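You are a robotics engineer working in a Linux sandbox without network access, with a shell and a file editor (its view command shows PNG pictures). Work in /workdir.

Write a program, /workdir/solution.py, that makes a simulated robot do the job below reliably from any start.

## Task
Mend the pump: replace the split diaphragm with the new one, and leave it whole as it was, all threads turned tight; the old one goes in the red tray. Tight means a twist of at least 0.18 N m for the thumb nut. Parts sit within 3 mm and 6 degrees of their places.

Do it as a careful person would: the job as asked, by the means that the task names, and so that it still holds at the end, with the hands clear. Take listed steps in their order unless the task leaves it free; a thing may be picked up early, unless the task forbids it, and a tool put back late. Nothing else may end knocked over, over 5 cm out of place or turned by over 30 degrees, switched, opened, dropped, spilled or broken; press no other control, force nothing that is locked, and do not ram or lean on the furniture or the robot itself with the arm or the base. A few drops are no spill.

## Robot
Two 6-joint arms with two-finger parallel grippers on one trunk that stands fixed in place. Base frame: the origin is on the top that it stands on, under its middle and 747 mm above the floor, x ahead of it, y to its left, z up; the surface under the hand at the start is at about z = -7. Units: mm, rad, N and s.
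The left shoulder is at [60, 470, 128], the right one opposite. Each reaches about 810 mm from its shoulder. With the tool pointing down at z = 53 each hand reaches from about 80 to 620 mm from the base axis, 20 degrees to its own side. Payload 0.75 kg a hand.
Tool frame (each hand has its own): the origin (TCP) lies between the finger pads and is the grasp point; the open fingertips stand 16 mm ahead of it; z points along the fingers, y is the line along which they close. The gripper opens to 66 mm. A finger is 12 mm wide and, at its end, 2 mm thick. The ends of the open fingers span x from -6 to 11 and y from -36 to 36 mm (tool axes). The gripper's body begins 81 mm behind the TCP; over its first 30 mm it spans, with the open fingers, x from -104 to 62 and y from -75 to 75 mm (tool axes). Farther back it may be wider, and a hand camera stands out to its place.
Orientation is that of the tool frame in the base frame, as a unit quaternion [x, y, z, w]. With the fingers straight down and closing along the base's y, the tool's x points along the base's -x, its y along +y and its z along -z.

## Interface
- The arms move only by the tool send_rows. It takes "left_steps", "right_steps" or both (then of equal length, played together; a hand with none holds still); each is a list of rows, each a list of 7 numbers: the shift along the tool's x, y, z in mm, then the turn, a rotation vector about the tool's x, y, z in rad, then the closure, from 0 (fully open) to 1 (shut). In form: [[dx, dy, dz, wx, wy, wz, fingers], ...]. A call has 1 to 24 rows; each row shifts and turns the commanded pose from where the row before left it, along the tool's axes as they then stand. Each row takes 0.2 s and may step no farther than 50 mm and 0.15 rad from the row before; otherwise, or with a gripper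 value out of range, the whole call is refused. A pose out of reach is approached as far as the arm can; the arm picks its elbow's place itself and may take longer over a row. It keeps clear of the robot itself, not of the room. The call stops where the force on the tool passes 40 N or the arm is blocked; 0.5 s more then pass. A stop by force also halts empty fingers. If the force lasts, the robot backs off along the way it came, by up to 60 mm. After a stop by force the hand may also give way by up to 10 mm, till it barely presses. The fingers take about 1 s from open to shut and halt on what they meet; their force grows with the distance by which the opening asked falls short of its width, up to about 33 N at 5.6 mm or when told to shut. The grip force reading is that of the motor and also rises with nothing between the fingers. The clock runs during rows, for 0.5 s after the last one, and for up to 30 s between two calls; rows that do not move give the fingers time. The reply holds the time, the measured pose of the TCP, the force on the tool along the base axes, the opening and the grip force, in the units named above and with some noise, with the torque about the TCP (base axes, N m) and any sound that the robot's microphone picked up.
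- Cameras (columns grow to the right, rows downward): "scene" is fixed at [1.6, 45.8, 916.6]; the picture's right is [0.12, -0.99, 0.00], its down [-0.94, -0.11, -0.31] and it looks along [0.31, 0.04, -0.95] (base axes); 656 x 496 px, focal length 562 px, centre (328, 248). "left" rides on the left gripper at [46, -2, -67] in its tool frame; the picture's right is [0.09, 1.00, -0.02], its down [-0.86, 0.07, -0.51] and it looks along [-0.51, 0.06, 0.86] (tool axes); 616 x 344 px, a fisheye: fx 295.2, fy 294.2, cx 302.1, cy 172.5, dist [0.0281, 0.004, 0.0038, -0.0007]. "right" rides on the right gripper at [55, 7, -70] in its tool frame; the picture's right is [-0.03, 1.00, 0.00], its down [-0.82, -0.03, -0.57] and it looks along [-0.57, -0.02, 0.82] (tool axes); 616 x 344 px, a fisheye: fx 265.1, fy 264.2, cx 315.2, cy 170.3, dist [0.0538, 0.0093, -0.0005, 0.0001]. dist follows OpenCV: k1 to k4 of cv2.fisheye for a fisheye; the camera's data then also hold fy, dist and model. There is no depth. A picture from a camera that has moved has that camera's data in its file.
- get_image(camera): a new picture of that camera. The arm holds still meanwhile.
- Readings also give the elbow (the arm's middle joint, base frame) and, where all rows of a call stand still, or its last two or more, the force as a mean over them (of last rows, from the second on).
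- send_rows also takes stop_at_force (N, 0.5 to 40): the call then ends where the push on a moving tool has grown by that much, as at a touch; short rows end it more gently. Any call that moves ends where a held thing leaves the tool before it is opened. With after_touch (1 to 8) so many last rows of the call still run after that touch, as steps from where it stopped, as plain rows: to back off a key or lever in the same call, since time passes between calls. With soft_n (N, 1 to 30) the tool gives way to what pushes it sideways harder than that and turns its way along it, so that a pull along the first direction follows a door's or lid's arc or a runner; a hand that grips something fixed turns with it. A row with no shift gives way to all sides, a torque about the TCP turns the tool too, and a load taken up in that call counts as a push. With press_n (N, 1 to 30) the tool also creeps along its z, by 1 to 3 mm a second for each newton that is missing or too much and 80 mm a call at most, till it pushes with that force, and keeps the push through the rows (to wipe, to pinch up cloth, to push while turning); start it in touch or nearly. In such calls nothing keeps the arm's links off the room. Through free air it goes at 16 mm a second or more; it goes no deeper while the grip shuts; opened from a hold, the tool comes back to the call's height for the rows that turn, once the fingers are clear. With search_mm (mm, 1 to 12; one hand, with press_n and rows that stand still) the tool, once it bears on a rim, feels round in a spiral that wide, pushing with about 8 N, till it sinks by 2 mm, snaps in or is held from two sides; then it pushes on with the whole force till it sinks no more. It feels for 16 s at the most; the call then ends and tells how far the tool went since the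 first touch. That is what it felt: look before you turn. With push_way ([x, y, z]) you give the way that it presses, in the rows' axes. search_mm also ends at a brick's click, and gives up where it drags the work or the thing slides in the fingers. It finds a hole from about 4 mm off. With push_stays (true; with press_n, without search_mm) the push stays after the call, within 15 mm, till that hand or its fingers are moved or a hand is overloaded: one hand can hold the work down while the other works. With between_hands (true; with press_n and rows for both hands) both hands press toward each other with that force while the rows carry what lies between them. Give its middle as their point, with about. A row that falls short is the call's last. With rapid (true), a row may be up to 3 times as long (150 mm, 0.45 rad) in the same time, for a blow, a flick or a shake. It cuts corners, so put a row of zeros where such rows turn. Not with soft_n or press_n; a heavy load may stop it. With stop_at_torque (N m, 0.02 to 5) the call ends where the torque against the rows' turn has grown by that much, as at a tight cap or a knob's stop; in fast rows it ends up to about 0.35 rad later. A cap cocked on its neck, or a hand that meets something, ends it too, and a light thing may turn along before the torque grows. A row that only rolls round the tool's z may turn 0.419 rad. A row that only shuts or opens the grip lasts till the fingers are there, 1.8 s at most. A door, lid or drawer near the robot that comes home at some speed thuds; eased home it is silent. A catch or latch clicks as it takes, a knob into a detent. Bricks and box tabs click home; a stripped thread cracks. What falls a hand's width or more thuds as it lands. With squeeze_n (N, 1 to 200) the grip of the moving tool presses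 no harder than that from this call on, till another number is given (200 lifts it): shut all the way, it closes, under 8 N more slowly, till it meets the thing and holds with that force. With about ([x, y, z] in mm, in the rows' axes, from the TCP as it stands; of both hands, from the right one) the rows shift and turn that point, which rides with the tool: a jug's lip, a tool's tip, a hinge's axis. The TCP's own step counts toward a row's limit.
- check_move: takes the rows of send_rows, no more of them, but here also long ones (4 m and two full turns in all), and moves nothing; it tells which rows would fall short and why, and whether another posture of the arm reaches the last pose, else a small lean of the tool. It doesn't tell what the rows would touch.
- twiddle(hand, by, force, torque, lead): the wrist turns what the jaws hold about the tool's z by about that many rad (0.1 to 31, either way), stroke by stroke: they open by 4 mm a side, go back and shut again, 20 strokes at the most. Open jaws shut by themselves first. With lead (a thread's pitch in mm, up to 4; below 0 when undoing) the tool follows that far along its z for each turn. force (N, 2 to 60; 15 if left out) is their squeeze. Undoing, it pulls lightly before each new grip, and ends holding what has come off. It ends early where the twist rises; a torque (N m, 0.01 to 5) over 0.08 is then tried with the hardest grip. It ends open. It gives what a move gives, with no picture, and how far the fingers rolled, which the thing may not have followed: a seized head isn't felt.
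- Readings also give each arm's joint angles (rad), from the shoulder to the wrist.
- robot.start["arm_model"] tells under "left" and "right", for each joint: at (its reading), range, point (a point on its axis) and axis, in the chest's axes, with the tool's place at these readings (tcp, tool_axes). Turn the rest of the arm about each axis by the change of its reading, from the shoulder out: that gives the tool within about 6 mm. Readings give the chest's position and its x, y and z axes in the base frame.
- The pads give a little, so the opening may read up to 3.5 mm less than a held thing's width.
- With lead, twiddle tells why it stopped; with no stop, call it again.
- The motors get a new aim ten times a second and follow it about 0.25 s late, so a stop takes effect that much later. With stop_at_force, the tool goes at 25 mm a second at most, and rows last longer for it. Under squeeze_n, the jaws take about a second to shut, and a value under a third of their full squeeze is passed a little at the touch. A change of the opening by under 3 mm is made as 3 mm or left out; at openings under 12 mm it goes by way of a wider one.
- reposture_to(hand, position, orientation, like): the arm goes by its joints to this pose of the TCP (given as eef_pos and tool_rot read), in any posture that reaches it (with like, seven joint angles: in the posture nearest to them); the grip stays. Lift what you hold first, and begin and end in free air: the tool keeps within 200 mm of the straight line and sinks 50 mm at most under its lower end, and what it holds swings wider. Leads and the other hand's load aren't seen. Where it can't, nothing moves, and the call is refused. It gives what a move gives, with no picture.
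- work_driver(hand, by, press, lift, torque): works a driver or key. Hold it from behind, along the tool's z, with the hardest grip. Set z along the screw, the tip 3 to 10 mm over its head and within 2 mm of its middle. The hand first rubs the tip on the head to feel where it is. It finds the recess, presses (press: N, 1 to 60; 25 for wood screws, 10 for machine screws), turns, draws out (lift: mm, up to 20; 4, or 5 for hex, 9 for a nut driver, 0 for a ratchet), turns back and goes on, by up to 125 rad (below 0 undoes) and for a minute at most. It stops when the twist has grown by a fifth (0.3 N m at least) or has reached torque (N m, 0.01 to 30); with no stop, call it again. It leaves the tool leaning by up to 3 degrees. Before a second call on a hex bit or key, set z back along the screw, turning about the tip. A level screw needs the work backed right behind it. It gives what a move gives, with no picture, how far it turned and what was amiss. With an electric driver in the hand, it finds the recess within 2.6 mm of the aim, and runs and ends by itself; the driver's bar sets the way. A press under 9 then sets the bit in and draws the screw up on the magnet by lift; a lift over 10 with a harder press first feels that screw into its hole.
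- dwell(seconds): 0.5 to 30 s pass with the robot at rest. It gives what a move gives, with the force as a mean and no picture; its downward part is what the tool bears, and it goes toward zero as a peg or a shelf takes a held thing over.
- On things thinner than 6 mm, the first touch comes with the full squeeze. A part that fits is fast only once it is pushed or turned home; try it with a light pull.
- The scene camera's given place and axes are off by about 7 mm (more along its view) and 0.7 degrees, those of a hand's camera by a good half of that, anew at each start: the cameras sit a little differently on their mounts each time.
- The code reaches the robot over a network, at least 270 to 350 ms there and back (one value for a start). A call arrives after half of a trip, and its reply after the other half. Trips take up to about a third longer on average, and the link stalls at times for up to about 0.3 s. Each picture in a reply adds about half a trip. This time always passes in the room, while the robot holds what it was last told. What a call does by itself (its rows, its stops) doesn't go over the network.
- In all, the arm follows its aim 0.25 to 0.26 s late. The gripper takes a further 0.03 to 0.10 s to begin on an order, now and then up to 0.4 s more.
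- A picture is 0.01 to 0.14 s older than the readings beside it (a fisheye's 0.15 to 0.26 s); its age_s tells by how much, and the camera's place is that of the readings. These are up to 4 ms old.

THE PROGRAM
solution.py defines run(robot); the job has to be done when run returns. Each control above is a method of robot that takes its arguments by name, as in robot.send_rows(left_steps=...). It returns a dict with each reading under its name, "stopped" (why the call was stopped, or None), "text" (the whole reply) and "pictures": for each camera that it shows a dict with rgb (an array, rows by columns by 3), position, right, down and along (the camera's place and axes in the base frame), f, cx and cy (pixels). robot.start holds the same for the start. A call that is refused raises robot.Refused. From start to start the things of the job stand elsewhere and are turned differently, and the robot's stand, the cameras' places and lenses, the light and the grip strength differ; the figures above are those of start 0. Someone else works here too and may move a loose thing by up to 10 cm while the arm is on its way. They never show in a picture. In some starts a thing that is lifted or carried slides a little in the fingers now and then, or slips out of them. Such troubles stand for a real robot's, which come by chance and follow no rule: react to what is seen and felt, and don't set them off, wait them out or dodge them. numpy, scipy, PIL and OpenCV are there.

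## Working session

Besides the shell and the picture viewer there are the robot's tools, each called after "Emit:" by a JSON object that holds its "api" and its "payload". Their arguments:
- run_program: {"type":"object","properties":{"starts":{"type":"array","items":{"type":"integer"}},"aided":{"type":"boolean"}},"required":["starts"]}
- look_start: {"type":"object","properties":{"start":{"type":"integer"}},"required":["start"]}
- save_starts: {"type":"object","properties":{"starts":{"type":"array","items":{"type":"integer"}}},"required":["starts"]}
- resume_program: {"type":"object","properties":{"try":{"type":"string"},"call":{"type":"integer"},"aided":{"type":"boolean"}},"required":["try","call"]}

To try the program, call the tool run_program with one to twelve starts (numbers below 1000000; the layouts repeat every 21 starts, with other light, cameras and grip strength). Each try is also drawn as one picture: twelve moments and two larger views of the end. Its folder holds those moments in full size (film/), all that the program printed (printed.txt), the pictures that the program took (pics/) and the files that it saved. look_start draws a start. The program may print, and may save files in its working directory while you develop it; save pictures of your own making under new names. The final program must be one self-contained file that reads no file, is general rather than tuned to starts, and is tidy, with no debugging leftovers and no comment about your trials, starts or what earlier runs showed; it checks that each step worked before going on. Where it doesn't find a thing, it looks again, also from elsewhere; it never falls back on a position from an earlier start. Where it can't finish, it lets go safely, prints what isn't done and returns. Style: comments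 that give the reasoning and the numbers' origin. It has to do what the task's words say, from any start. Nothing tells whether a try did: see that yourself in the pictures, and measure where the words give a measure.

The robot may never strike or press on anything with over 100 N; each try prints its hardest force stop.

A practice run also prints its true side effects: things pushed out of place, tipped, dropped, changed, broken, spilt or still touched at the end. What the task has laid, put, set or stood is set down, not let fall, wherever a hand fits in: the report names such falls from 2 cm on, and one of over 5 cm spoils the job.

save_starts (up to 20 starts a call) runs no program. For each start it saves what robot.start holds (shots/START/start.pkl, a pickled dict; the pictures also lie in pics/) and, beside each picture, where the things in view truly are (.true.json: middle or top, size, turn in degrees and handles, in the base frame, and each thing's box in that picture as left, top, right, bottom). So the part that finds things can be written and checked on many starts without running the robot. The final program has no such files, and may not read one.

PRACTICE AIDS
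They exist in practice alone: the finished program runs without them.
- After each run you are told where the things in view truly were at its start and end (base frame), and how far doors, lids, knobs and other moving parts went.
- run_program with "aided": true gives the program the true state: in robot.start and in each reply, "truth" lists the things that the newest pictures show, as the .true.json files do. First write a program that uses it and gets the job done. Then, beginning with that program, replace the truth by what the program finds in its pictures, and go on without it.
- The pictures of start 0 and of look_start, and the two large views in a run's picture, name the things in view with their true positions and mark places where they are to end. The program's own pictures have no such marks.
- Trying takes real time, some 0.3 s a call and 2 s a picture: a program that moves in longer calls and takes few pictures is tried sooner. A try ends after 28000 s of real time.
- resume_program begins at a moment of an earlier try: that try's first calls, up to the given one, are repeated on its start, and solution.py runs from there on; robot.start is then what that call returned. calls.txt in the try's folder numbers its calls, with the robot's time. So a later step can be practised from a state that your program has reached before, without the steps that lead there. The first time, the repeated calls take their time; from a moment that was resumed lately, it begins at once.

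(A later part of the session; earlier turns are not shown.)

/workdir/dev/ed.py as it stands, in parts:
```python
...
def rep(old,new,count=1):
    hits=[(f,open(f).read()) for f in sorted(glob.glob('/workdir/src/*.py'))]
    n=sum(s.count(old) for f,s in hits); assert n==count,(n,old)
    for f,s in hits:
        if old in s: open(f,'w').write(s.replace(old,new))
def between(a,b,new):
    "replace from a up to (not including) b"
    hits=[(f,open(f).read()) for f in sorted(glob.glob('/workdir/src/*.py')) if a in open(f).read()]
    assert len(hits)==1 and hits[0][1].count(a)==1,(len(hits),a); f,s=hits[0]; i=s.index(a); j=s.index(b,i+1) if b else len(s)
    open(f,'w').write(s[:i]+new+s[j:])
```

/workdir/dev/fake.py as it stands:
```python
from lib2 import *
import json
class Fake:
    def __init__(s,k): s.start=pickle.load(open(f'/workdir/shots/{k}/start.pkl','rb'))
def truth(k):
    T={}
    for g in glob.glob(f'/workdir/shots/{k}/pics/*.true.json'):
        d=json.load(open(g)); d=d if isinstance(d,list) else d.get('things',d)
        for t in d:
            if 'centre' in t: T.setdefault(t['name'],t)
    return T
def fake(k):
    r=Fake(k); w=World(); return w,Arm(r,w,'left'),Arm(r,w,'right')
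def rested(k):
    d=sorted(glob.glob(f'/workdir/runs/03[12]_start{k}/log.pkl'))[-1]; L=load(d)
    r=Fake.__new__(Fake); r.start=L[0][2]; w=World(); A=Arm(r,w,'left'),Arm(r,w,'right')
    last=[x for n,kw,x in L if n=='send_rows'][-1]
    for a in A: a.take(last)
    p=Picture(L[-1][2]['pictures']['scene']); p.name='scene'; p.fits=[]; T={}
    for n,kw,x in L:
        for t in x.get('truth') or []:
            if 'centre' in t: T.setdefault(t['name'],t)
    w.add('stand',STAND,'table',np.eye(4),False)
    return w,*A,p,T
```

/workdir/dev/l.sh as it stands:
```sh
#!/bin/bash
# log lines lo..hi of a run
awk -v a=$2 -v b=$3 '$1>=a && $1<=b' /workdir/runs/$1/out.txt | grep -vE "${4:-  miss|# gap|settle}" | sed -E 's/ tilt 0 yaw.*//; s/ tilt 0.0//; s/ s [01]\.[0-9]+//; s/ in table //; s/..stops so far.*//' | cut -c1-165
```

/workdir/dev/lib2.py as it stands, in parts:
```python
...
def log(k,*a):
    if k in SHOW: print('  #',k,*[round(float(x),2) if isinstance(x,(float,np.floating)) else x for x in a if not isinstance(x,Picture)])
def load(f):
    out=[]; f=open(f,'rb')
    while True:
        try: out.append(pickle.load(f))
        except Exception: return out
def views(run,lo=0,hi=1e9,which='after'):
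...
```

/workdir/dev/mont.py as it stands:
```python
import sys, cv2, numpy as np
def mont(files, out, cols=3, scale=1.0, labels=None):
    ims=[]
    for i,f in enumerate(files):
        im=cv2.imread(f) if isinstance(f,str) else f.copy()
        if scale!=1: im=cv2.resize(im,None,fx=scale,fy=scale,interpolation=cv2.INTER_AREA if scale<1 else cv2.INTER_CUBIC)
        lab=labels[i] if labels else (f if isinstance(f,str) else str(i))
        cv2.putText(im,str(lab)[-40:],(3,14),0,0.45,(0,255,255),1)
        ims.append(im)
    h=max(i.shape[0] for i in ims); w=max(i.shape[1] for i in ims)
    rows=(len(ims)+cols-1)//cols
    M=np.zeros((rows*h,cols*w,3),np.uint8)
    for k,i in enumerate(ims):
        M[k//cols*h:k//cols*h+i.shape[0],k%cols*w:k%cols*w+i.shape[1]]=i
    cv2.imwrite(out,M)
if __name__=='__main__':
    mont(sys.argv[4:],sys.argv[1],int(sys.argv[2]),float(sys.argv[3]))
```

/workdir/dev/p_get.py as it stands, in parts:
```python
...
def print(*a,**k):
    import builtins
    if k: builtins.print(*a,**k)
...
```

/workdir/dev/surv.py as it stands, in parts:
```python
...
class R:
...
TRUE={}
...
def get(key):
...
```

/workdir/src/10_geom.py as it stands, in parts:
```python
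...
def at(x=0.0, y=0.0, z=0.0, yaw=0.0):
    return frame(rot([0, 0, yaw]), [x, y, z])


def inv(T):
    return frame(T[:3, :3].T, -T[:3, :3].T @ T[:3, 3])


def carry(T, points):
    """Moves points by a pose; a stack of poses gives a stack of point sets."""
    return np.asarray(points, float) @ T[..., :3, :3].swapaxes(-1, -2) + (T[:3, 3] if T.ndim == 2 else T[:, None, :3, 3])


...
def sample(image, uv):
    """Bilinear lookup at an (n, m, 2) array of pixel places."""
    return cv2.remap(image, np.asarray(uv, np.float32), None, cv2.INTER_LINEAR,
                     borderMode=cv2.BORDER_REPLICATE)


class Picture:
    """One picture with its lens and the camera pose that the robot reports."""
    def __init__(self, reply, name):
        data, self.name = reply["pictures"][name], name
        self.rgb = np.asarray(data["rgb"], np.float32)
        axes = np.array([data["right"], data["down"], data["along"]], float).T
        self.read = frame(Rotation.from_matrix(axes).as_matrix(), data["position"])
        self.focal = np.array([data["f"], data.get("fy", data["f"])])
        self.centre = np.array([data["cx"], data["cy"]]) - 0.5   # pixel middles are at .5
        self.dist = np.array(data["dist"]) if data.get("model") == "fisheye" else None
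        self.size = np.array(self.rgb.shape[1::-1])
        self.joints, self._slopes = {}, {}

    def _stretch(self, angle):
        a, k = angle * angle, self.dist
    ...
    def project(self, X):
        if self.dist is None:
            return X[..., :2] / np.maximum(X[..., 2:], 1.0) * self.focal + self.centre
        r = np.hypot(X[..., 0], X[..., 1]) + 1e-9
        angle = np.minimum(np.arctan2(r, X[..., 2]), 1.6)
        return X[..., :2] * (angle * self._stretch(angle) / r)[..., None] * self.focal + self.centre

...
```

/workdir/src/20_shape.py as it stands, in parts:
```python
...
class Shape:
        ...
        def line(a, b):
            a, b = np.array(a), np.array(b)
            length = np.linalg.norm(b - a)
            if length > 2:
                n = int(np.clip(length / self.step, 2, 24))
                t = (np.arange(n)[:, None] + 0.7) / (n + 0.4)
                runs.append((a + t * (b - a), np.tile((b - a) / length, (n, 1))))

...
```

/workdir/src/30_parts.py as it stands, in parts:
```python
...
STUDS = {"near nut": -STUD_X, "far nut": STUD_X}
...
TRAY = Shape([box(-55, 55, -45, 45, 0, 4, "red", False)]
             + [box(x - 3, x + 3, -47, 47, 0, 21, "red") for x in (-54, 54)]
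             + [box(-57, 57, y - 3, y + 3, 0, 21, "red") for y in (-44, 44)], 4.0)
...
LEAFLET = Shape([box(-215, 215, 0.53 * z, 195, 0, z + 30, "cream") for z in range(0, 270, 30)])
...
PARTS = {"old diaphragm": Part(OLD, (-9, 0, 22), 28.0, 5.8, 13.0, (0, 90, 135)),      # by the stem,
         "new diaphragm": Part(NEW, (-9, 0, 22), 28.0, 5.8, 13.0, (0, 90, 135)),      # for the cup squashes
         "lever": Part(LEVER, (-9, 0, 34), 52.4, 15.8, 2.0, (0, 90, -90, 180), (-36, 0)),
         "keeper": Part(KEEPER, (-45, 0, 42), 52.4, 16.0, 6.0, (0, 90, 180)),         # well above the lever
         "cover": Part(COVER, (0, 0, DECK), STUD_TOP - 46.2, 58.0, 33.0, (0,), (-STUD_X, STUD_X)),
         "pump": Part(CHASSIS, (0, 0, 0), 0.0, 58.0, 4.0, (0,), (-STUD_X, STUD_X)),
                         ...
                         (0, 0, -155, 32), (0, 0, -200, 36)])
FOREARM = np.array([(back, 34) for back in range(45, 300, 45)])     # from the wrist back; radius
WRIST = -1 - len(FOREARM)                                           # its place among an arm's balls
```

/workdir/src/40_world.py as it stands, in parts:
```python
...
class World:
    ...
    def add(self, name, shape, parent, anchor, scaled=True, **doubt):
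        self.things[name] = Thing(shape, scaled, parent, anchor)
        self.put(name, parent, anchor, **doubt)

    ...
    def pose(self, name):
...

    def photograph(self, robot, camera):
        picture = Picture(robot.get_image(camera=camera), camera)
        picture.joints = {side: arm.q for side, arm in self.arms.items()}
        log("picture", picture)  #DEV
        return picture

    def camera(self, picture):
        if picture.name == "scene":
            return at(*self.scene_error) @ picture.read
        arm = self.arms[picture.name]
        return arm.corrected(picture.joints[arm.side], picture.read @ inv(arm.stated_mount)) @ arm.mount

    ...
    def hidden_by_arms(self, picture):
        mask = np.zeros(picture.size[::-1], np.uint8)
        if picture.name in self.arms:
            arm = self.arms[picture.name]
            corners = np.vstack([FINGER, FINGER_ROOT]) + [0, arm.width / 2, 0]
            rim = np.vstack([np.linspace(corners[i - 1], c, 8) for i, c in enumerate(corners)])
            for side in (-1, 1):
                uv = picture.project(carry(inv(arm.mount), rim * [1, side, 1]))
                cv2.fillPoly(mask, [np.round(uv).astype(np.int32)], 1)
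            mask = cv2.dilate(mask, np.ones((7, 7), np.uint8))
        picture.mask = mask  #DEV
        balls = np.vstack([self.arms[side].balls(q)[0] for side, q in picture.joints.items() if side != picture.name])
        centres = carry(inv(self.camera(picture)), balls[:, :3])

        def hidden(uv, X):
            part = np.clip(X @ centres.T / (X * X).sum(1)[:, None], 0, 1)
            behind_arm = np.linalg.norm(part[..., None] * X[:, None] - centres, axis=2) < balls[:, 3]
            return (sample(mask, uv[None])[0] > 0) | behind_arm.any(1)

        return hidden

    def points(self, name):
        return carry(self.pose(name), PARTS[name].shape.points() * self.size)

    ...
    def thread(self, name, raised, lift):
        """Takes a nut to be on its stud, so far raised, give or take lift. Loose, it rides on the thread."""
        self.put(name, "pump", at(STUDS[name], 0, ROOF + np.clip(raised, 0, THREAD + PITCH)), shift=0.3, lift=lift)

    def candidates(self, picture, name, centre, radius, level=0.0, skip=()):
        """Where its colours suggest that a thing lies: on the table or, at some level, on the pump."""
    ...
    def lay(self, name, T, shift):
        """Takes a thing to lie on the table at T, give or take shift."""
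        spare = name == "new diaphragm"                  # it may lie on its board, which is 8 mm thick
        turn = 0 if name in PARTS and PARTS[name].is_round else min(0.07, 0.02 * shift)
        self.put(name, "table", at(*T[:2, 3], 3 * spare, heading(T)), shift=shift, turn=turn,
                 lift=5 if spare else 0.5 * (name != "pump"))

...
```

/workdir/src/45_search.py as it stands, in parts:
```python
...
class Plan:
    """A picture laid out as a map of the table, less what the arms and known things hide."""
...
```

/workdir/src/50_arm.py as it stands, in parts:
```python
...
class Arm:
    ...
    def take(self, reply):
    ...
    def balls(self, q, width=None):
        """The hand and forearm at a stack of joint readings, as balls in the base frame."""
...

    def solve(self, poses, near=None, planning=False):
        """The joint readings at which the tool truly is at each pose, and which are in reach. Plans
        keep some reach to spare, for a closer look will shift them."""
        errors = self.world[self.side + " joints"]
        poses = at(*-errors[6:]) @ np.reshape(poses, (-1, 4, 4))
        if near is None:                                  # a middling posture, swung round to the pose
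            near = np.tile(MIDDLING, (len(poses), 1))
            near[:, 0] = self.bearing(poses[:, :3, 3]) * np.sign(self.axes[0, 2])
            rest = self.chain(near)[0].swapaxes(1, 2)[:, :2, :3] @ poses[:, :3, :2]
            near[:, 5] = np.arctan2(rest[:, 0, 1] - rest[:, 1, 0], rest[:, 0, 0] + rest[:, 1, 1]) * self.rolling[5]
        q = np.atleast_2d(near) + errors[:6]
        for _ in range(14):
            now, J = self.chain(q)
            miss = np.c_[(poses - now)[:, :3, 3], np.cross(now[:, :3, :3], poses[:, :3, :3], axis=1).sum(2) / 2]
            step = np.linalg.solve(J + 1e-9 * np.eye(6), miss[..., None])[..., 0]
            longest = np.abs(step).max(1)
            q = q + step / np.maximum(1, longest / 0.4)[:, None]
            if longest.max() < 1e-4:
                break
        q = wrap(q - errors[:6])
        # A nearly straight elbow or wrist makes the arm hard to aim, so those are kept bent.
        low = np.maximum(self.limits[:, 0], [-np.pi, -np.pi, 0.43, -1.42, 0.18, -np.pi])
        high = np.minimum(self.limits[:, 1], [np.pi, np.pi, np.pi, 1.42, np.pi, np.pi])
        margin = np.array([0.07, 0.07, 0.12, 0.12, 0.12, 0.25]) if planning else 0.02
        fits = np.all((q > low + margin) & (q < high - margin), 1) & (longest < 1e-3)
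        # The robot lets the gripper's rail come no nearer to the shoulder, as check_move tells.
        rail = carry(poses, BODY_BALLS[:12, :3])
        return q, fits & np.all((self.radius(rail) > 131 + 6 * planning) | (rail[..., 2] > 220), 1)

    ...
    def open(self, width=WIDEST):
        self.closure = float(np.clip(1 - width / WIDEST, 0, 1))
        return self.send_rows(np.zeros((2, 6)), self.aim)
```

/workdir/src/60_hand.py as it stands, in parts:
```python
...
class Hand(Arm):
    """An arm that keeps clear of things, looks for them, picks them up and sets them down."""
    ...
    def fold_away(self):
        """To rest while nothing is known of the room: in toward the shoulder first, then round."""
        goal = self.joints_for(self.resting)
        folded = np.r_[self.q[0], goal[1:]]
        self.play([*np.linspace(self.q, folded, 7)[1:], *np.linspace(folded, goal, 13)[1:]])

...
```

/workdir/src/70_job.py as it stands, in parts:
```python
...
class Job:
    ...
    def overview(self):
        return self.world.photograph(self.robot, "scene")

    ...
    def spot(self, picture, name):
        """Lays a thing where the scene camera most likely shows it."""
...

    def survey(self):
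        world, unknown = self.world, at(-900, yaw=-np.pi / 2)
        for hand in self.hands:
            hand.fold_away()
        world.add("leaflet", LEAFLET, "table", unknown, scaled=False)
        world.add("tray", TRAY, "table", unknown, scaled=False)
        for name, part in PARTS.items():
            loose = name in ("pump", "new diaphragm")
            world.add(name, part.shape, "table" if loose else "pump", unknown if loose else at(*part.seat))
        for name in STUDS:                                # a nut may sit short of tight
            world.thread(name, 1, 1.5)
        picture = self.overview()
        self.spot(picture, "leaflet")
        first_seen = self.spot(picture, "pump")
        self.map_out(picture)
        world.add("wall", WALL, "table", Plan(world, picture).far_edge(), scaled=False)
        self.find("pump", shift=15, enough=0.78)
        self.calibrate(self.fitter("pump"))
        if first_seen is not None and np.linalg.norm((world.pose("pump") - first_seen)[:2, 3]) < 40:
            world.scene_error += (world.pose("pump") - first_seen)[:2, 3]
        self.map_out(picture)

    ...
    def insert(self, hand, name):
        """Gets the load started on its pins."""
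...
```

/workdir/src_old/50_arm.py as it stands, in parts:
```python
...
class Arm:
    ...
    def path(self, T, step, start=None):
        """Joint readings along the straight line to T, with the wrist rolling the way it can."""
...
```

```bash
cd /workdir && awk '$1>=430 && $1<=800' runs/064_start639/out.txt | grep -E "# (sunk|FAILED)|heard|STEP" | sed -E 's/ F \[.*(\[.heard)/ \1/' | cut -c1-100 | tr '\n' ';' ; echo; echo; bash dev/l.sh 064_start644 440 456 | cut -c1-150;  awk '$1>=456 && $1<=640' runs/064_start644/out.txt | grep -E "# (sunk|FAILED)|heard|STEP" | sed -E 's/ F \[.*(\[.heard)/ \1/' | cut -c1-100 | tr '\n' ';'; echo;  bash dev/l.sh 064_start644 552 558 | cut -c1-250; python3 - <<'E'
import cv2,numpy as np
fs=['064_start639/ov/0443','064_start639/ov/0446','064_start639/ov/0461','064_start639/ov/0499','064_start644/ov/0448','064_start644/ov/0445']
import os
ims=[cv2.imread(f'/workdir/runs/{f}.jpg')[0:400,300:900] for f in fs if os.path.exists(f'/workdir/runs/{f}.jpg')]
while len(ims)%3: ims.append(ims[0]*0)
cv2.imwrite('/workdir/view/a.jpg',np.vstack([np.hstack(ims[i:i+3]) for i in range(0,len(ims),3)]))
E
```

```text
434 ## STEP 12 fit the keeper t 939.1 cpu 65;462 # sunk [-45.1  -0.   -1.7];465 # FAILED the keeper has skidded off its seat;500 # sunk [-45.3   0.   -0.2];509 # sunk [-43.5  -0.   -0.3];517 # sunk [-44.4   1.3  -0.4];529 # sunk [-45.3   0.6  -0.4];547 # sunk [-46.3  -0.7  -0.5];553 # sunk [-44.5  -1.   -0.5];561 # sunk [-43.5  -0.6  -0.4];567 # sunk [-44.7   1.9  -0.7];579 # sunk [-45.    0.9  -0.5];587 # sunk [-46.4   0.1  -0.6];599 # sunk [-46.2  -1.3  -0.7];605 # sunk [-43.9  -1.5  -0.9];607 # FAILED the keeper does not go over its pins;641 # sunk [-45.    0.1  -0.3];647 # sunk [-43.5  -0.3  -0.4];655 # sunk [-44.3   1.1  -0.5];660 # sunk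 [-45.2   0.9  -0.4];678 # sunk [-46.1  -0.5  -0.6];688 # sunk [-44.5  -0.8  -0.5];697 # sunk [-42.7   0.2  -0.6];703 # sunk [-44.5   1.4  -0.5];721 # sunk [-44.7   0.2  -0.7];735 # sunk [-46.5  -0.1  -0.8];741 # sunk [-45.2  -1.2  -0.6];746 # sunk [-44.1  -1.4  -0.9];748 # FAILED the keeper does not go over its pins;784 # sunk [-44.5  -0.3  -2.4];787 1589.3s l press<pushed_home 5 [145.4 121.2  65.5] ['heard: snap'];790 ## STEP 13 fit the cover t 1595.1 cpu 79;

440 933.0s l home_in<line_up 8 [192.4 158.4  77. ] F [ 0.5 -0.3  2.2] Mz -0.01 w 15.2   
441 935.4s l home_in<line_up 8 [192.7 158.7  76.8] F [-0.3  0.8  1.5] Mz 0.04 w 15.2   
442    see keeper 0.95 |u| 0.2 at [190.1 159.8  53.7] yaw -30.7 tilt 0.6 in left [ 3.1  0.1 22.9] 
442    see pump 0.79 |u| 0.9 at [233.5 147.5  -1.9] yaw -15.6 
443 938.4s l home_in<line_up 8 [191.5 157.9  75.9] F [ 0.7 -0.1  0.2] Mz -0.03 w 15.2   
444 940.8s l home_in<line_up 8 [192.  158.3  77.4] F [-2.1  7.2 -1. ] Mz 0.02 w 15.2   
445    see keeper 0.23 |u| 0.6 at [189.3 159.6  54.5] yaw -30.6 tilt 0.7 in left [ 3.1  0.1 22.9] 
445    see keeper 0.96 |u| 0.6 at [189.3 159.5  52.3] yaw -30.6 tilt 0.7 in left [ 3.   0.1 25.2] 
445    see pump 0.84 |u| 0.6 at [233.5 147.5  -1.9] yaw -15.6 
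446 943.8s l home_in<line_up 8 [192.  157.2  78.8] F [-1.   0.2  1.8] Mz 0.05 w 15.2   
447 946.3s l home_in<line_up 8 [192.1 157.8  79.6] F [1.  0.5 2.1] Mz 0.01 w 15.2   
448    see keeper 0.96 |u| 0.1 at [189.3 159.2  54.3] yaw -30.5 tilt 0.5 in left [ 3.   0.1 25.2] 
448    see pump 0.90 |u| 0.4 at [233.5 147.5  -1.9] yaw -15.6 
448 # probe (0, 0) [-44.7  -0.6  54.9]
449 948.6s l sink<insert 5 [192.2 158.4  72.3] F [-0.5  5.2 -0.4] Mz 0.02 w 15.2   
449 # sunk [-44.7   0.4  -4.5]
450 950.5s l press<pushed_home 5 [191.8 159.4  69.9] F [ 2.3 -2.9  3.6] Mz 0.04 w 15.2   
451 952.3s l press<pushed_home 5 [191.  161.6  66.1] F [ 1.7 -2.2 11.1] Mz 0.03 w 15.2   
452 954.1s l press<pushed_home 5 [190.8 161.6  65.9] F [ 0.9 -1.6 19.4] Mz 0.05 w 15.2   
452 # FAILED the keeper has skidded off its seat
453 956.6s l move<draw_clear 8 [189.8 159.7 107.6] F [ 1.  -0.4 -4.7] Mz -0.07 w 15.2   
455 959.9s l go<set_down 8 [200.7  16.2 108.3] F [-1.6  8.8 -2. ] Mz 0.01 w 15.2   
456    see keeper 1.00 |u| 0.3 at [200.1  18.8  82.9] yaw -75.3 tilt 0.9 in left [ 2.8  0.1 25.4] 
456 # place [200.   18.   -1.9] 0.0
491 # sunk [-45.2   1.1  -4.8];494 1032.5s l press<pushed_home 5 [189.6 165.5  64.5] ['heard: snap'];497 ## STEP 13 fit the cover t 1038.3 cpu 63;537 # sunk [-0.7  1.3 -5.1];542 ## STEP 14 screw the near nut tight t 1126.6 cpu 69;556 # FAILED the left arm has run into something;590 # sunk [-68.9   0.4  -3.4];
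552    see near nut 0.99 |u| 0.4 at [143.2  38.6  -1.4] yaw -74.8 
553 1146.3s l move<reach_for 6 [142.2  38.2  16.1] F [-0.4  0.1  0.9] Mz 0.03 w 42.0   
555 1150.3s l open<pinch 2 [144.1  39.4  17. ] F [0.3 3.8 0.1] Mz 0.03 w 23.6   
556 1153.9s l move<lift 11 [143.8  40.1  40.6] F [-0.5  3.5 -0.6] Mz -0.02 w 0.0  stopped in row 11 (left hand): the held thing left the tool; the commanded pose is 
556 # FAILED the left arm has run into something
557 1156.3s l move<back_off 8 [143.5  40.  101.6] F [-0.9  2.3 -4.5] Mz -0.04 w 0.0   
558 1158.4s l open<looks_at 2 [143.8  39.6 102. ] F [ 1.4 -1.  -2.7] Mz -0.07 w 65.5   
```

View /workdir/view/a.jpg

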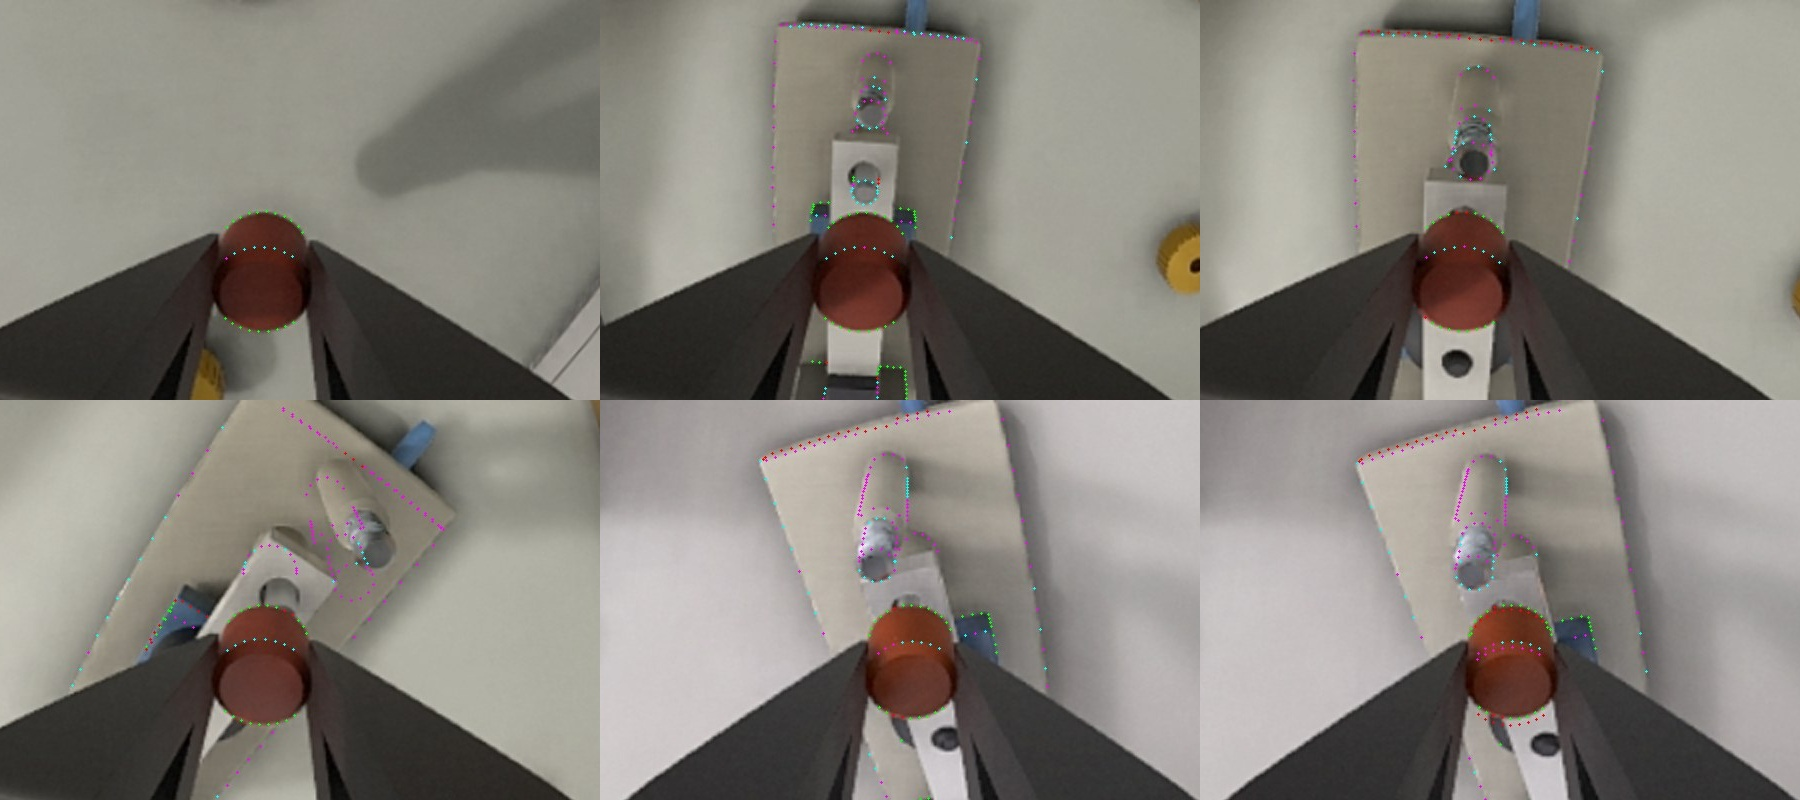

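```bash
cd /workdir && cat > /tmp/t.py <<'E'
exec(open('/workdir/dev/lib2.py').read())
V=views('064_start642',4,9,'before')
L=load('runs/064_start642/log.pkl')
for n,kw,r in L[:30]:
    if n=='get_image' and r['n'] in V:
        w=V[r['n']].w
        for s,a in w.arms.items(): print(r['n'],s,a.balls(a.q)[0][-1],r[s+'_elbow'])
print(a.pivots)
import json
seen={}
for d in sorted(glob.glob('shots/*')):
    s=int(os.path.basename(d))
    for c in ('scene','left','right'):
        for t in json.load(open(f'{d}/pics/000_{c}.true.json'))['things']:
            if t['name']=='air pump leaflet': seen.setdefault(s%21,(t['centre'],t['yaw']))
print(sorted(seen.items()))
E
python3 /tmp/t.py; cat dev/surv.py; cat dev/ed.py; grep -n "joints\b" dev/fake.py dev/dry.py | head; cat dev/dry.py | head -60
```

```text
# first search on saved starts and on the rested scene pictures of runs
from lib2 import *
import lib2
from multiprocessing import Pool
class R:
    class Refused(Exception): pass
TRUE={}
for f in glob.glob('/workdir/shots/*/pics/000_*.true.json'):
    k=int(f.split('/')[3])%21; j=json.load(open(f)); j=j if isinstance(j,list) else j.get('things',j)
    for t in j:
        if 'centre' in t: TRUE.setdefault(k,{})[t['name']]=t
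def cases():
    out={}
    for d in sorted(glob.glob('/workdir/runs/*')):
        if int(d.split('/')[-1][:3])>=42 and os.path.exists(d+'/ck_0.pkl'): out['r'+d.split('start')[1]]=d
    return out
for k,d in cases().items():
    for n,kw,r in load(d+'/log.pkl')[:40]:
        for t in r.get('truth') or []:
            if 'centre' in t: TRUE.setdefault(int(k[1:])%21,{}).setdefault(t['name'],t)
for k,v in pickle.load(open('/workdir/dev/ref.pkl','rb')).items():
    for n,t in v.items(): TRUE.setdefault(k,{}).setdefault(n,t)
def get(key):
    if key[0]=='r':
        d=cases()[key]; p=next(iter(views(os.path.basename(d),0,6,'before').values())); job=Job.__new__(Job); job.world=p.w
    else:
        r=R(); r.start=pickle.load(open(f'/workdir/shots/{key[1:]}/start.pkl','rb')); job=Job(r); w=job.world; p=Picture(r.start,'scene'); p.joints={k:a.q for k,a in w.arms.items()}
        unknown=at(-900,yaw=-np.pi/2); w.add("leaflet", LEAFLET, "table", unknown, scaled=False); w.add("tray", TRAY, "table", unknown, scaled=False)
        for name, part in PARTS.items():
            loose = name in ("pump", "new diaphragm"); w.add(name, part.shape, "table" if loose else "pump", unknown if loose else at(*part.seat))
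    return job,p
def one(key):
    job,p=get(key); w=job.world; T=TRUE.get(int(key[1:])%21,{}); o=[key]; bad=0; sc={}
    for n,tn in (('leaflet',0),('pump','pump cover'),('leaflet','air pump leaflet'),('tray','red tray'),('new diaphragm','new diaphragm')):
        S=[]; lib2.log=lambda k,*a:S.append(a[0]) if k=='search' else 0
        c=list(w.candidates(p,n,(300,100),900)); S=S[:]; lib2.log=lambda *a:0; job.spot(p,n)
        if not tn: continue
        t=T.get(tn) or (T.get('scrap') if n=='tray' else None)
        e=[np.linalg.norm(carry(x,[0,96*(n=='leaflet'),0])[:2]-t['centre'][:2]) for x in c] if t else [0]*len(c)
        ok=bool(c) and e[0]<45; bad+=not ok; sc[n]=(ok,S[0] if ok else np.nan, max([s for s,x in zip(S,e) if x>45]+[0]))
        o.append(f"{n[:4]} "+' '.join(f"{s:.2f}{'*' if x<45 else ''}" for s,x in zip(S,e))+('' if t else '?'))
    return bad,' | '.join(o),sc
if __name__=='__main__':
    keys=list(cases())*('r' in sys.argv[1])+['s'+k for k in os.listdir('/workdir/shots')]*('s' in sys.argv[1])
    res=Pool(os.cpu_count()).map(one,keys)
    for b,o,_ in res:
        if b or 'a' in sys.argv[1]: print(o)
    for n in res[0][2]: A=np.array([r[2][n] for r in res],float); print(n,'ok',A[:,0].sum(),'/',len(A),'true',np.nanpercentile(A[:,1],[5,50]),'false',np.percentile(A[:,2],[50,95]))
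import glob
def rep(old,new,count=1):
    hits=[(f,open(f).read()) for f in sorted(glob.glob('/workdir/src/*.py'))]
    n=sum(s.count(old) for f,s in hits); assert n==count,(n,old)
    for f,s in hits:
        if old in s: open(f,'w').write(s.replace(old,new))
def between(a,b,new):
    "replace from a up to (not including) b"
    hits=[(f,open(f).read()) for f in sorted(glob.glob('/workdir/src/*.py')) if a in open(f).read()]
    assert len(hits)==1 and hits[0][1].count(a)==1,(len(hits),a); f,s=hits[0]; i=s.index(a); j=s.index(b,i+1) if b else len(s)
    open(f,'w').write(s[:i]+new+s[j:])
dev/dry.py:12:        p=Picture(L[-1][2],'scene'); p.joints={k:np.array(L[-1][2][k+'_joint angles'] if k+'_joint angles' in L[-1][2] else L[-2][2][k+'_joint angles'])[JOINTS] for k in ('left','right')}; return p
# kinematic dry run: perfect arm, perfect vision
from lib2 import *
import lib2
class R:
    class Refused(Exception): pass
def setup(k,shift=None):
    d=sorted(glob.glob(f'/workdir/runs/03[12]_start{k}'))[-1]; L=load(d+'/log.pkl'); r=R(); r.start=L[0][2]
    for x in (r.start,L[-1][2]):
        for p in x['pictures'].values(): p['rgb']=cv2.imdecode(p['rgb'],1)
    job=Job(r); job.look_inside=lambda:0
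    def ov():
        p=Picture(L[-1][2],'scene'); p.joints={k:np.array(L[-1][2][k+'_joint angles'] if k+'_joint angles' in L[-1][2] else L[-2][2][k+'_joint angles'])[JOINTS] for k in ('left','right')}; return p
    job.overview=ov
    T={t['name']:t for x in L for t in x[2].get('truth') or [] if 'centre' in t}
    if 'pump cover' in T: job.world.x[job.world.where['size']]=T['pump cover']['size'][0]/160
    return job
STAT={'rows':0,'pics':0}
def setq(a,q): a.q=a.aim=np.array(q); a.read=a.chain(a.q)[0]
def play(a,path,learn=0): STAT['rows']+=len(path)+6; setq(a,path[-1])
def look(a):
    STAT['pics']+=1
def opn(a,width=WIDEST):
    a.closure=1-width/WIDEST; a.width=width
def pinch(a,name): a.closure=1; a.width=PARTS[name].across*a.world.size
def roll(a,angle,speed=0,**o):
    setq(a,a.q+angle*a.rolling); a.twist=.4*(speed==.05); STAT['n']=STAT.get('n',0)+abs(angle)*bool(o); st=STAT['n']>35
    assert abs(a.q[5])<a.limits[5,1],'roll limit'
    if st: STAT['n']=0
    return {'stopped':st}
def press(a,f): a.pressing=f>0; a.heard+='snap'*(f>17)
for n,f in dict(play=play,look=look,open=opn,pinch=pinch,roll=roll,press=press,touch_down=lambda a,m:True).items(): setattr(Hand,n,f)
World.see=lambda *a:1.0; World.see_fingers=lambda *a:True; World.recognise=lambda *a,**k:True
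_Plan=lib2.Plan
class NoPlan:
    def cluttered(s): return np.zeros(GROUND.shape[:2],bool),np.ones(GROUND.shape[:2],bool)
lib2.Plan=lambda w,p,*a: NoPlan() if p is None else _Plan(w,p,*a)
_find=Job.find
Job.find=lambda s,n,**k:_find(s,n,**k) if n in('pump','tray','cover') else s.world.lost.discard(n)
def go(k,seed=0):
    job=setup(k); t=time.time(); out=[]; STAT.update(rows=0,pics=0)
    def lg(kind,*a):
        if kind=='team' and sys._getframe(2).f_code.co_name=='hold_for': out.append(f"{a[0][:1]}:{a[1][0]}{a[3]:.0f}"+(f"/{a[4]:.1f}" if a[4] else f"@{a[7][0]:.0f}")+f"^{a[6]}"[:4].replace('0.',''))
        if kind=='move pump': out.append(f'MOVE{a[0].round()}{a[1]:.0f}')
    lib2.log=lg
    for i,(title,step) in enumerate(job.steps()):
        try: step()
        except Failed as e:
            import traceback; out.append(f"FAIL {title}: {e} "+'<'.join(f.name for f in traceback.extract_tb(e.__traceback__)[:0:-1])); break
        if i==0:
            if seed:
                g=np.random.default_rng(seed*100+k); w=job.world; P=w.pose('pump')
                while 1:
                    a=g.uniform(0,6.3); w.lay('pump',at(*g.uniform(40,100)*np.array([np.cos(a),np.sin(a)]))@P@at(yaw=g.uniform(-.5,.5)),1)
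                    if w.distance(carry(w.pose('pump'),[[x,0,10] for x in range(-60,61,20)]),['tray','leaflet','stand','new diaphragm']).min()>45: break
            P=job.world.pose('pump'); out.append(f"{P[:2,3].round()} {np.degrees(heading(P)):.0f}")
    print(k,*out,STAT['rows']//5,STAT['pics'],'%.0fs'%(time.time()-t),flush=True); return job
if __name__=='__main__':
    for k in eval(sys.argv[1]): go(k,int(sys.argv[2]) if len(sys.argv)>2 else 0)Traceback (most recent call last):
  File "/tmp/t.py", line 7, in <module>
    for s,a in w.arms.items(): print(r['n'],s,a.balls(a.q)[0][-1],r[s+'_elbow'])
                                                                  ~^^^^^^^^^^^^
KeyError: 'left_elbow'
```

```bash
cd /workdir && cat > /tmp/t.py <<'E'
exec(open('/workdir/dev/lib2.py').read())
V=views('064_start642',4,9,'before')
L=load('runs/064_start642/log.pkl'); w=V[4].w
for n,kw,r in L[:1]+L[3:4]+L[7:8]+L[200:203]:
    if 'left_elbow' in r:
        for s,a in w.arms.items(): a.take(r); print(r['n'],s,a.balls(a.q)[0][-1],r[s+'_elbow'])
print(a.pivots)
import json
seen={}
for d in sorted(glob.glob('shots/*')):
    s=int(os.path.basename(d))
    for c in ('scene','left','right'):
        for t in json.load(open(f'{d}/pics/000_{c}.true.json'))['things']:
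            if t['name']=='air pump leaflet': seen.setdefault(s%21,(t['centre'][:2],t['yaw']))
print(sorted(seen.items()))
E
python3 /tmp/t.py
```

```text
0 left [121.37 398.69 431.83  34.  ] [102.0, 421.0, 427.1]
0 right [ 187.16 -297.83  377.39   34.  ] [169.9, -321.0, 372.1]
3 left [ 23.57 449.15 425.79  34.  ] [-2.0, 434.1, 424.9]
3 right [  21.26 -448.02  425.23   34.  ] [-5.0, -433.0, 425.0]
5 left [104.68 303.13 391.87  34.  ] [97.0, 331.0, 398.0]
5 right [  21.4  -448.09  425.24   34.  ] [-4.0, -432.9, 425.0]
114 left [ 84.   338.13 401.73  34.  ] [79.0, 365.0, 414.9]
114 right [ 219.37 -214.39  268.82   34.  ] [203.1, -240.0, 269.2]
115 left [ 83.66 338.   401.67  34.  ] [79.0, 365.0, 414.9]
115 right [ 219.37 -214.39  268.82   34.  ] [203.1, -240.0, 269.2]
[[  59.9 -470.    79.9]
 [  59.9 -470.   127.9]
 [ 169.6 -321.4  371.7]
 [ 286.6 -163.1  407.1]
 [ 345.1  -83.9  424.8]
 [ 344.2  -85.2  320.1]]Traceback (most recent call last):
  File "/tmp/t.py", line 13, in <module>
    for t in json.load(open(f'{d}/pics/000_{c}.true.json'))['things']:
                       ~~~~^^^^^^^^^^^^^^^^^^^^^^^^^^^^^^^
FileNotFoundError: [Errno 2] No such file or directory: 'shots/10/pics/000_scene.true.json'
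```

```bash
cd /workdir && cat > /tmp/e.py <<'E'
import sys; sys.path.insert(0,'/workdir/dev')
from ed import *
rep('''FOREARM = np.array([(back, 34) for back in range(45, 300, 45)])     # from the wrist back; radius
WRIST = -1 - len(FOREARM)                                           # its place among an arm's balls''',
'''FOREARM = np.array([(back, 34) for back in range(43, 302, 43)])     # from the wrist to the elbow; radius
WRIST = -1 - len(FOREARM)                                           # its place among an arm's balls''')
rep('''        self.joints, self._slopes = {}, {}
''','''        self.joints, self._slopes = {}, {}
        self.earlier = None                                      # a picture that fills in what the arms hide
''')
rep('''    def photograph(self, robot, camera):
        picture = Picture(robot.get_image(camera=camera), camera)
''','''    def photograph(self, robot, camera, reply=None):
        picture = Picture(reply or robot.get_image(camera=camera), camera)
''')
rep('''        log("picture", picture)  #DEV''','''        reply or log("picture", picture)  #DEV''')
between('''        balls = np.vstack([self.arms[side].balls(q)[0] for side, q in picture.joints''','''    def points(self, name):''',
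'''        balls = np.vstack([self.arms[side].whole(q) for side, q in picture.joints.items() if side != picture.name])
        centres = carry(inv(self.camera(picture)), balls[:, :3])

        def hidden(uv, X):
            part = np.clip(X @ centres.T / (X * X).sum(1)[:, None], 0, 1)
            behind_arm = (np.linalg.norm(part[..., None] * X[:, None] - centres, axis=2) < balls[:, 3]).any(1)
            if picture.earlier:
                behind_arm &= self.hidden_by_arms(picture.earlier)(uv, X)
            return (sample(mask, uv[None])[0] > 0) | behind_arm

        return hidden

''')
rep('''    def solve(self, poses, near=None, planning=False):''','''    def whole(self, q):
        """The arm's balls, with the upper arm's."""
        balls = self.balls(q)[0]
        return np.vstack([balls, np.linspace([*self.pivots[1], 40], balls[-1], 10)])

    def solve(self, poses, near=None, planning=False):''')
between('''    def survey(self):''','''        self.spot(picture, "leaflet")
        first_seen''','''    def first_overview(self):
        """The table with the arms folded away, and what they still hide as it showed before."""
        earlier = self.world.photograph(self.robot, "scene", self.robot.start)
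        earlier.joints = {hand.side: hand.zero for hand in self.hands}
        for hand in self.hands:
            hand.fold_away()
        picture = self.overview()
        hidden = Plan(self.world, picture).depth == 0
        picture.rgb[hidden] = (earlier.rgb * np.median(picture.rgb / (earlier.rgb + 1), axis=(0, 1)))[hidden]
        picture.earlier = earlier
        return picture

    def survey(self):
        world, unknown = self.world, at(-900, yaw=-np.pi / 2)
        world.add("leaflet", LEAFLET, "table", unknown, scaled=False)
        world.add("tray", TRAY, "table", unknown, scaled=False)
        for name, part in PARTS.items():
            loose = name in ("pump", "new diaphragm")
            world.add(name, part.shape, "table" if loose else "pump", unknown if loose else at(*part.seat))
        for name in STUDS:                                # a nut may sit short of tight
            world.thread(name, 1, 1.5)
        picture = self.first_overview()
''')
E
python3 /tmp/e.py; python3 - <<'E'
import pickle,numpy as np
r=pickle.load(open('/workdir/runs/064_start642/log.pkl','rb'))[2]
print(r['arm_model']['left']['at'],r['left_joint angles'])
E
cat > dev/surv2.py <<'E'
# the survey's first search on the runs' two scene pictures
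from surv import *
def cases():
    out={}
    for d in sorted(glob.glob('/workdir/runs/*')):
        if int(d.split('/')[-1][:3])>=42 and os.path.exists(d+'/ck_0.pkl'): out[int(d.split('start')[1])]=d
    return out
class Stop(Exception): pass
def one(s):
    d=cases()[s]; L=load(d+'/log.pkl'); r=R(); r.start=L[0][2]; r.start['pictures']['scene']['rgb']=cv2.imread(d+'/pics/000_scene.png')[...,::-1]
    p=next(iter(views(os.path.basename(d),0,6,'before').values())); job=Job(r); w=job.world
    Hand.fold_away=lambda h:setattr(h,'q',p.joints[h.side]); job.overview=lambda:p
    def find(*a,**k): raise Stop
    job.find=find; sc={}; T=TRUE.get(s%21,{}); spot=job.spot; o={}
    def spot2(p,n):
        S=[]; lib2.log=lambda k,*a:S.append(a[0]) if k=='search' else 0
        c=list(w.candidates(p,n,(300,100),900)); S=S[:]; lib2.log=lambda *a:0
        if c: w.lay(n,c[0],6)
        t=T.get({'pump':'pump cover','leaflet':'air pump leaflet','tray':'red tray'}.get(n,n)) or (T.get('scrap') if n=='tray' else None)
        e=[np.linalg.norm(carry(x,[0,96*(n=='leaflet'),0])[:2]-t['centre'][:2]) for x in c] if t else [0]+[99]*len(c)
        ok=bool(c) and e[0]<45; sc[n]=(ok,S[0] if ok else np.nan, max([s for s,x in zip(S,e) if x>45]+[0]))
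        o[n]=f"{n[:4]} "+' '.join(f"{s:.2f}{'*' if x<45 else ''}" for s,x in zip(S[:2],e))+('' if t else '?')
        return c[0] if c else None
    job.spot=spot2
    try: job.survey()
    except Stop: pass
    low=p.read[2,3]<800
    if low: cv2.imwrite(f'/workdir/view/s{s}.jpg',p.rgb[...,::-1].clip(0,255).astype(np.uint8))
    return low or not all(v[0] for v in sc.values()),f"{s} z{p.read[2,3]:.0f} "+' | '.join(o.values())+f" wall {w.pose('wall')[0,3]:.0f}",sc
if __name__=='__main__':
    res=Pool(2).map(one,eval(sys.argv[1]))
    for b,o,_ in res:
        if b: print(o)
    for n in res[0][2]: A=np.array([r[2][n] for r in res],float); print(n,'ok',A[:,0].sum(),'/',len(A),'true',np.nanpercentile(A[:,1],[0,5,50]),'false',np.percentile(A[:,2],[50,95,100]))
E
cd dev && time OMP_NUM_THREADS=1 python3 surv2.py "list(cases())"
```

```text
[0.85905, 0.01676, 0.00017, 1.39731, -0.00017, 1.74009, 0.85731] [0.859, 0.017, 0.0, 1.398, 0.0, 1.74, 0.857]
12 z745 leaf 0.61* 0.53* | pump 0.63* 0.47* | tray 0.91* 0.60* | new  0.92* 0.29 wall 618
36 z1261 leaf 0.69* 0.53 | pump 0.57* 0.42 | tray 0.79* 0.51 | new  0.86 0.60 wall 618
213 z564 leaf 0.56* 0.46 | pump 0.54* 0.42 | tray 0.64* 0.51* | new  0.60 0.43 wall 618
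422 z711 leaf 0.68* 0.49 | pump 0.31 0.29* | tray 0.60* | new  0.52 0.50 wall 618
426 z1253 leaf 0.69* 0.50* | pump 0.27 0.25 | tray 0.70* | new  0.89* 0.51 wall 618
427 z455 leaf 0.53* 0.47 | pump 0.64* 0.37 | tray 0.62* 0.59* | new  0.42 0.42 wall 560
444 z622 leaf 0.61* 0.58 | pump 0.74* 0.42 | tray 0.73* 0.51* | new  0.90* 0.36 wall 618
445 z495 leaf 0.46 0.42 | pump 0.59* 0.41 | tray 0.63* 0.53* | new  0.53 0.52 wall 618
450 z678 leaf 0.58* 0.53 | pump 0.24 0.24* | tray 0.50* | new  0.82* 0.48 wall 618
453 z914 leaf 0.67* 0.53* | pump 0.25 0.24 | tray 0.82* 0.51* | new  0.85* 0.45 wall 618
641 z736 leaf 0.66* 0.55* | pump 0.81* 0.62 | tray 0.77* | new  0.90* 0.56 wall 618
642 z330 leaf 0.50 0.48* | pump 0.63* 0.42 | tray 0.64* 0.60* | new  0.73 0.71* wall 618
643 z396 leaf 0.53 0.43 | pump 0.53* 0.35 | tray 0.60* 0.57* | new  0.33 0.29 wall 618
650 z744 leaf 0.66* 0.50? | pump 0.58* 0.43? | tray 0.92* 0.58? | new  0.86* 0.52? wall 618
leaflet ok 54.0 / 57 true [0.53 0.6  0.68] false [0.   0.54 0.61]
pump ok 53.0 / 57 true [0.44 0.53 0.7 ] false [0.27 0.46 0.62]
tray ok 57.0 / 57 true [0.5  0.6  0.79] false [0.   0.5  0.58]
new diaphragm ok 50.0 / 57 true [0.74 0.77 0.89] false [0.45 0.6  0.86]
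real	4m28.206s
user	7m23.117s
sys	0m16.689s
```

```bash
cd /workdir && python3 dev/mont.py view/a.jpg 3 0.8 view/s{445,642,643,427,422,450}.jpg
```

```text
(no output)
```

View /workdir/view/a.jpg

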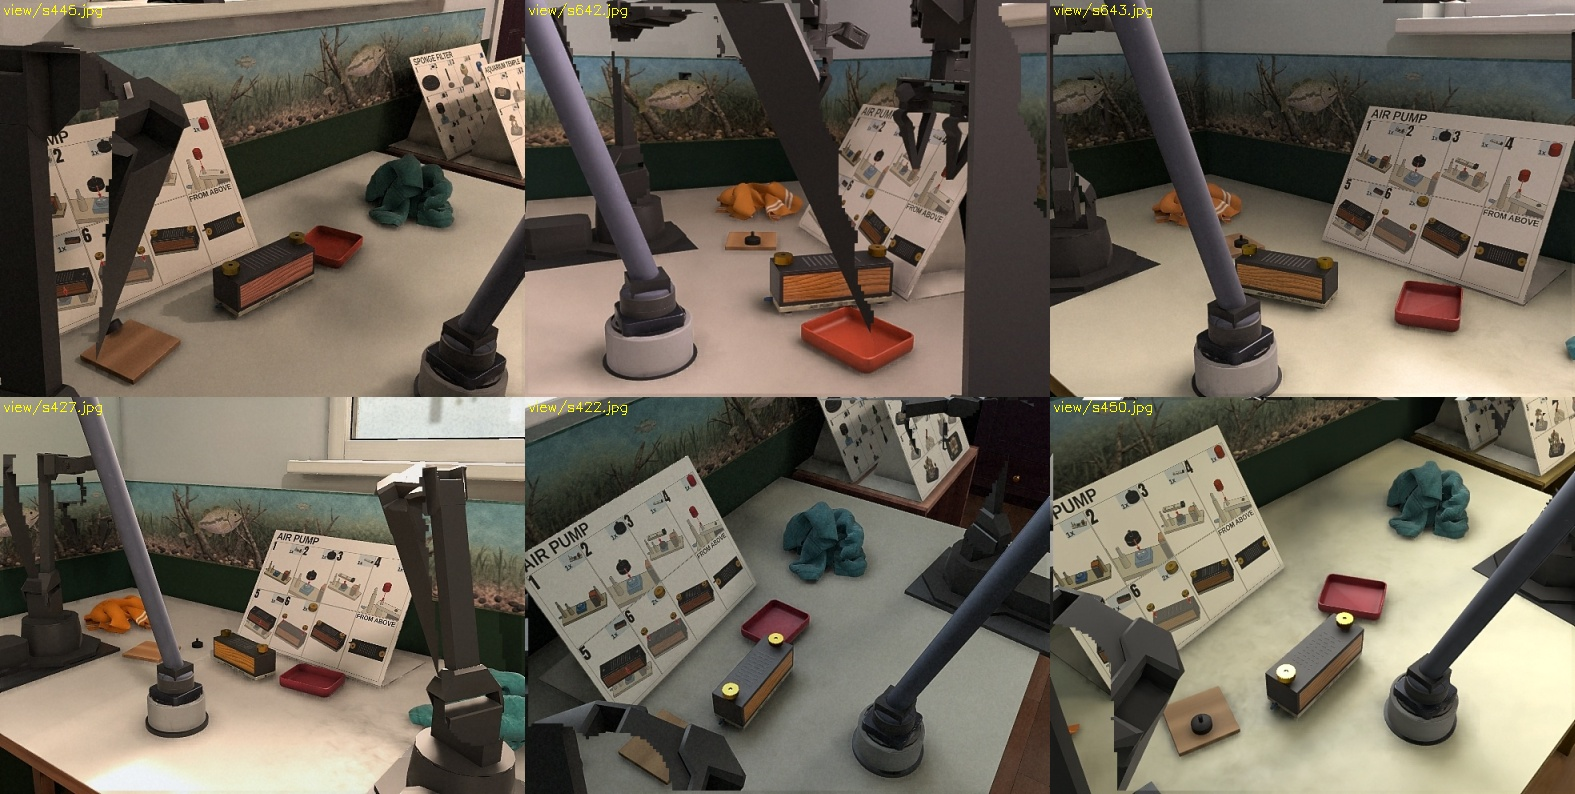

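```bash
cd /workdir/dev && cat > /tmp/t.py <<'E'
import sys; sys.path.insert(0,'/workdir/dev')
from surv import *
ims=[]
for key in ['s21','s24','s26','s200','s203','s208','s214','s217','s219']:
    try: job,p=get(key)
    except Exception as e: continue
    t=TRUE[int(key[1:])%21].get('air pump leaflet')
    if not t: continue
    print(key,t['centre'],t['size'],t['yaw'],t.get('tilt'),t.get('foot_top_z'))
    T=at(*t['centre'][:2],t['foot_top_z'][0],np.radians(t['yaw']))@at(0,-96)
    u,v=np.meshgrid(np.arange(-240,240),np.arange(330,-30,-1))
    X=carry(inv(p.read)@T,np.dstack([u,v*np.cos(np.radians(62)),v*np.sin(np.radians(62))]))
    im=sample(p.rgb,p.project(X))[...,::-1].astype(np.uint8).copy()
    for a in range(-200,201,50): cv2.line(im,(a+240,0),(a+240,6),(0,255,255))
    for b in range(0,301,50): cv2.line(im,(0,330-b),(6,330-b),(0,255,255))
    ims.append(im)
cv2.imwrite('/workdir/view/a.jpg',np.vstack([np.hstack(ims[:3]),np.hstack(ims[3:6])]))
print([(k,v['air pump leaflet']['centre'][:2],v['air pump leaflet']['yaw']) for k,v in sorted(TRUE.items()) if 'air pump leaflet' in v])
E
python3 /tmp/t.py
```

```text
s21 [590.0, 83.0, 126.0] [420.0, 193.0, 265.0] -101.0 0 [-7.0, 258.0]
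s24 [522.0, -106.0, 127.0] [420.0, 193.0, 265.0] -105.0 0 [-6.0, 259.0]
s26 [547.0, 4.0, 131.0] [420.0, 193.0, 265.0] -69.0 0 [-2.0, 264.0]Traceback (most recent call last):
  File "/tmp/t.py", line 9, in <module>
    print(key,t['centre'],t['size'],t['yaw'],t.get('tilt'),t.get('foot_top_z'))
                          ~^^^^^^^^
KeyError: 'size'
```

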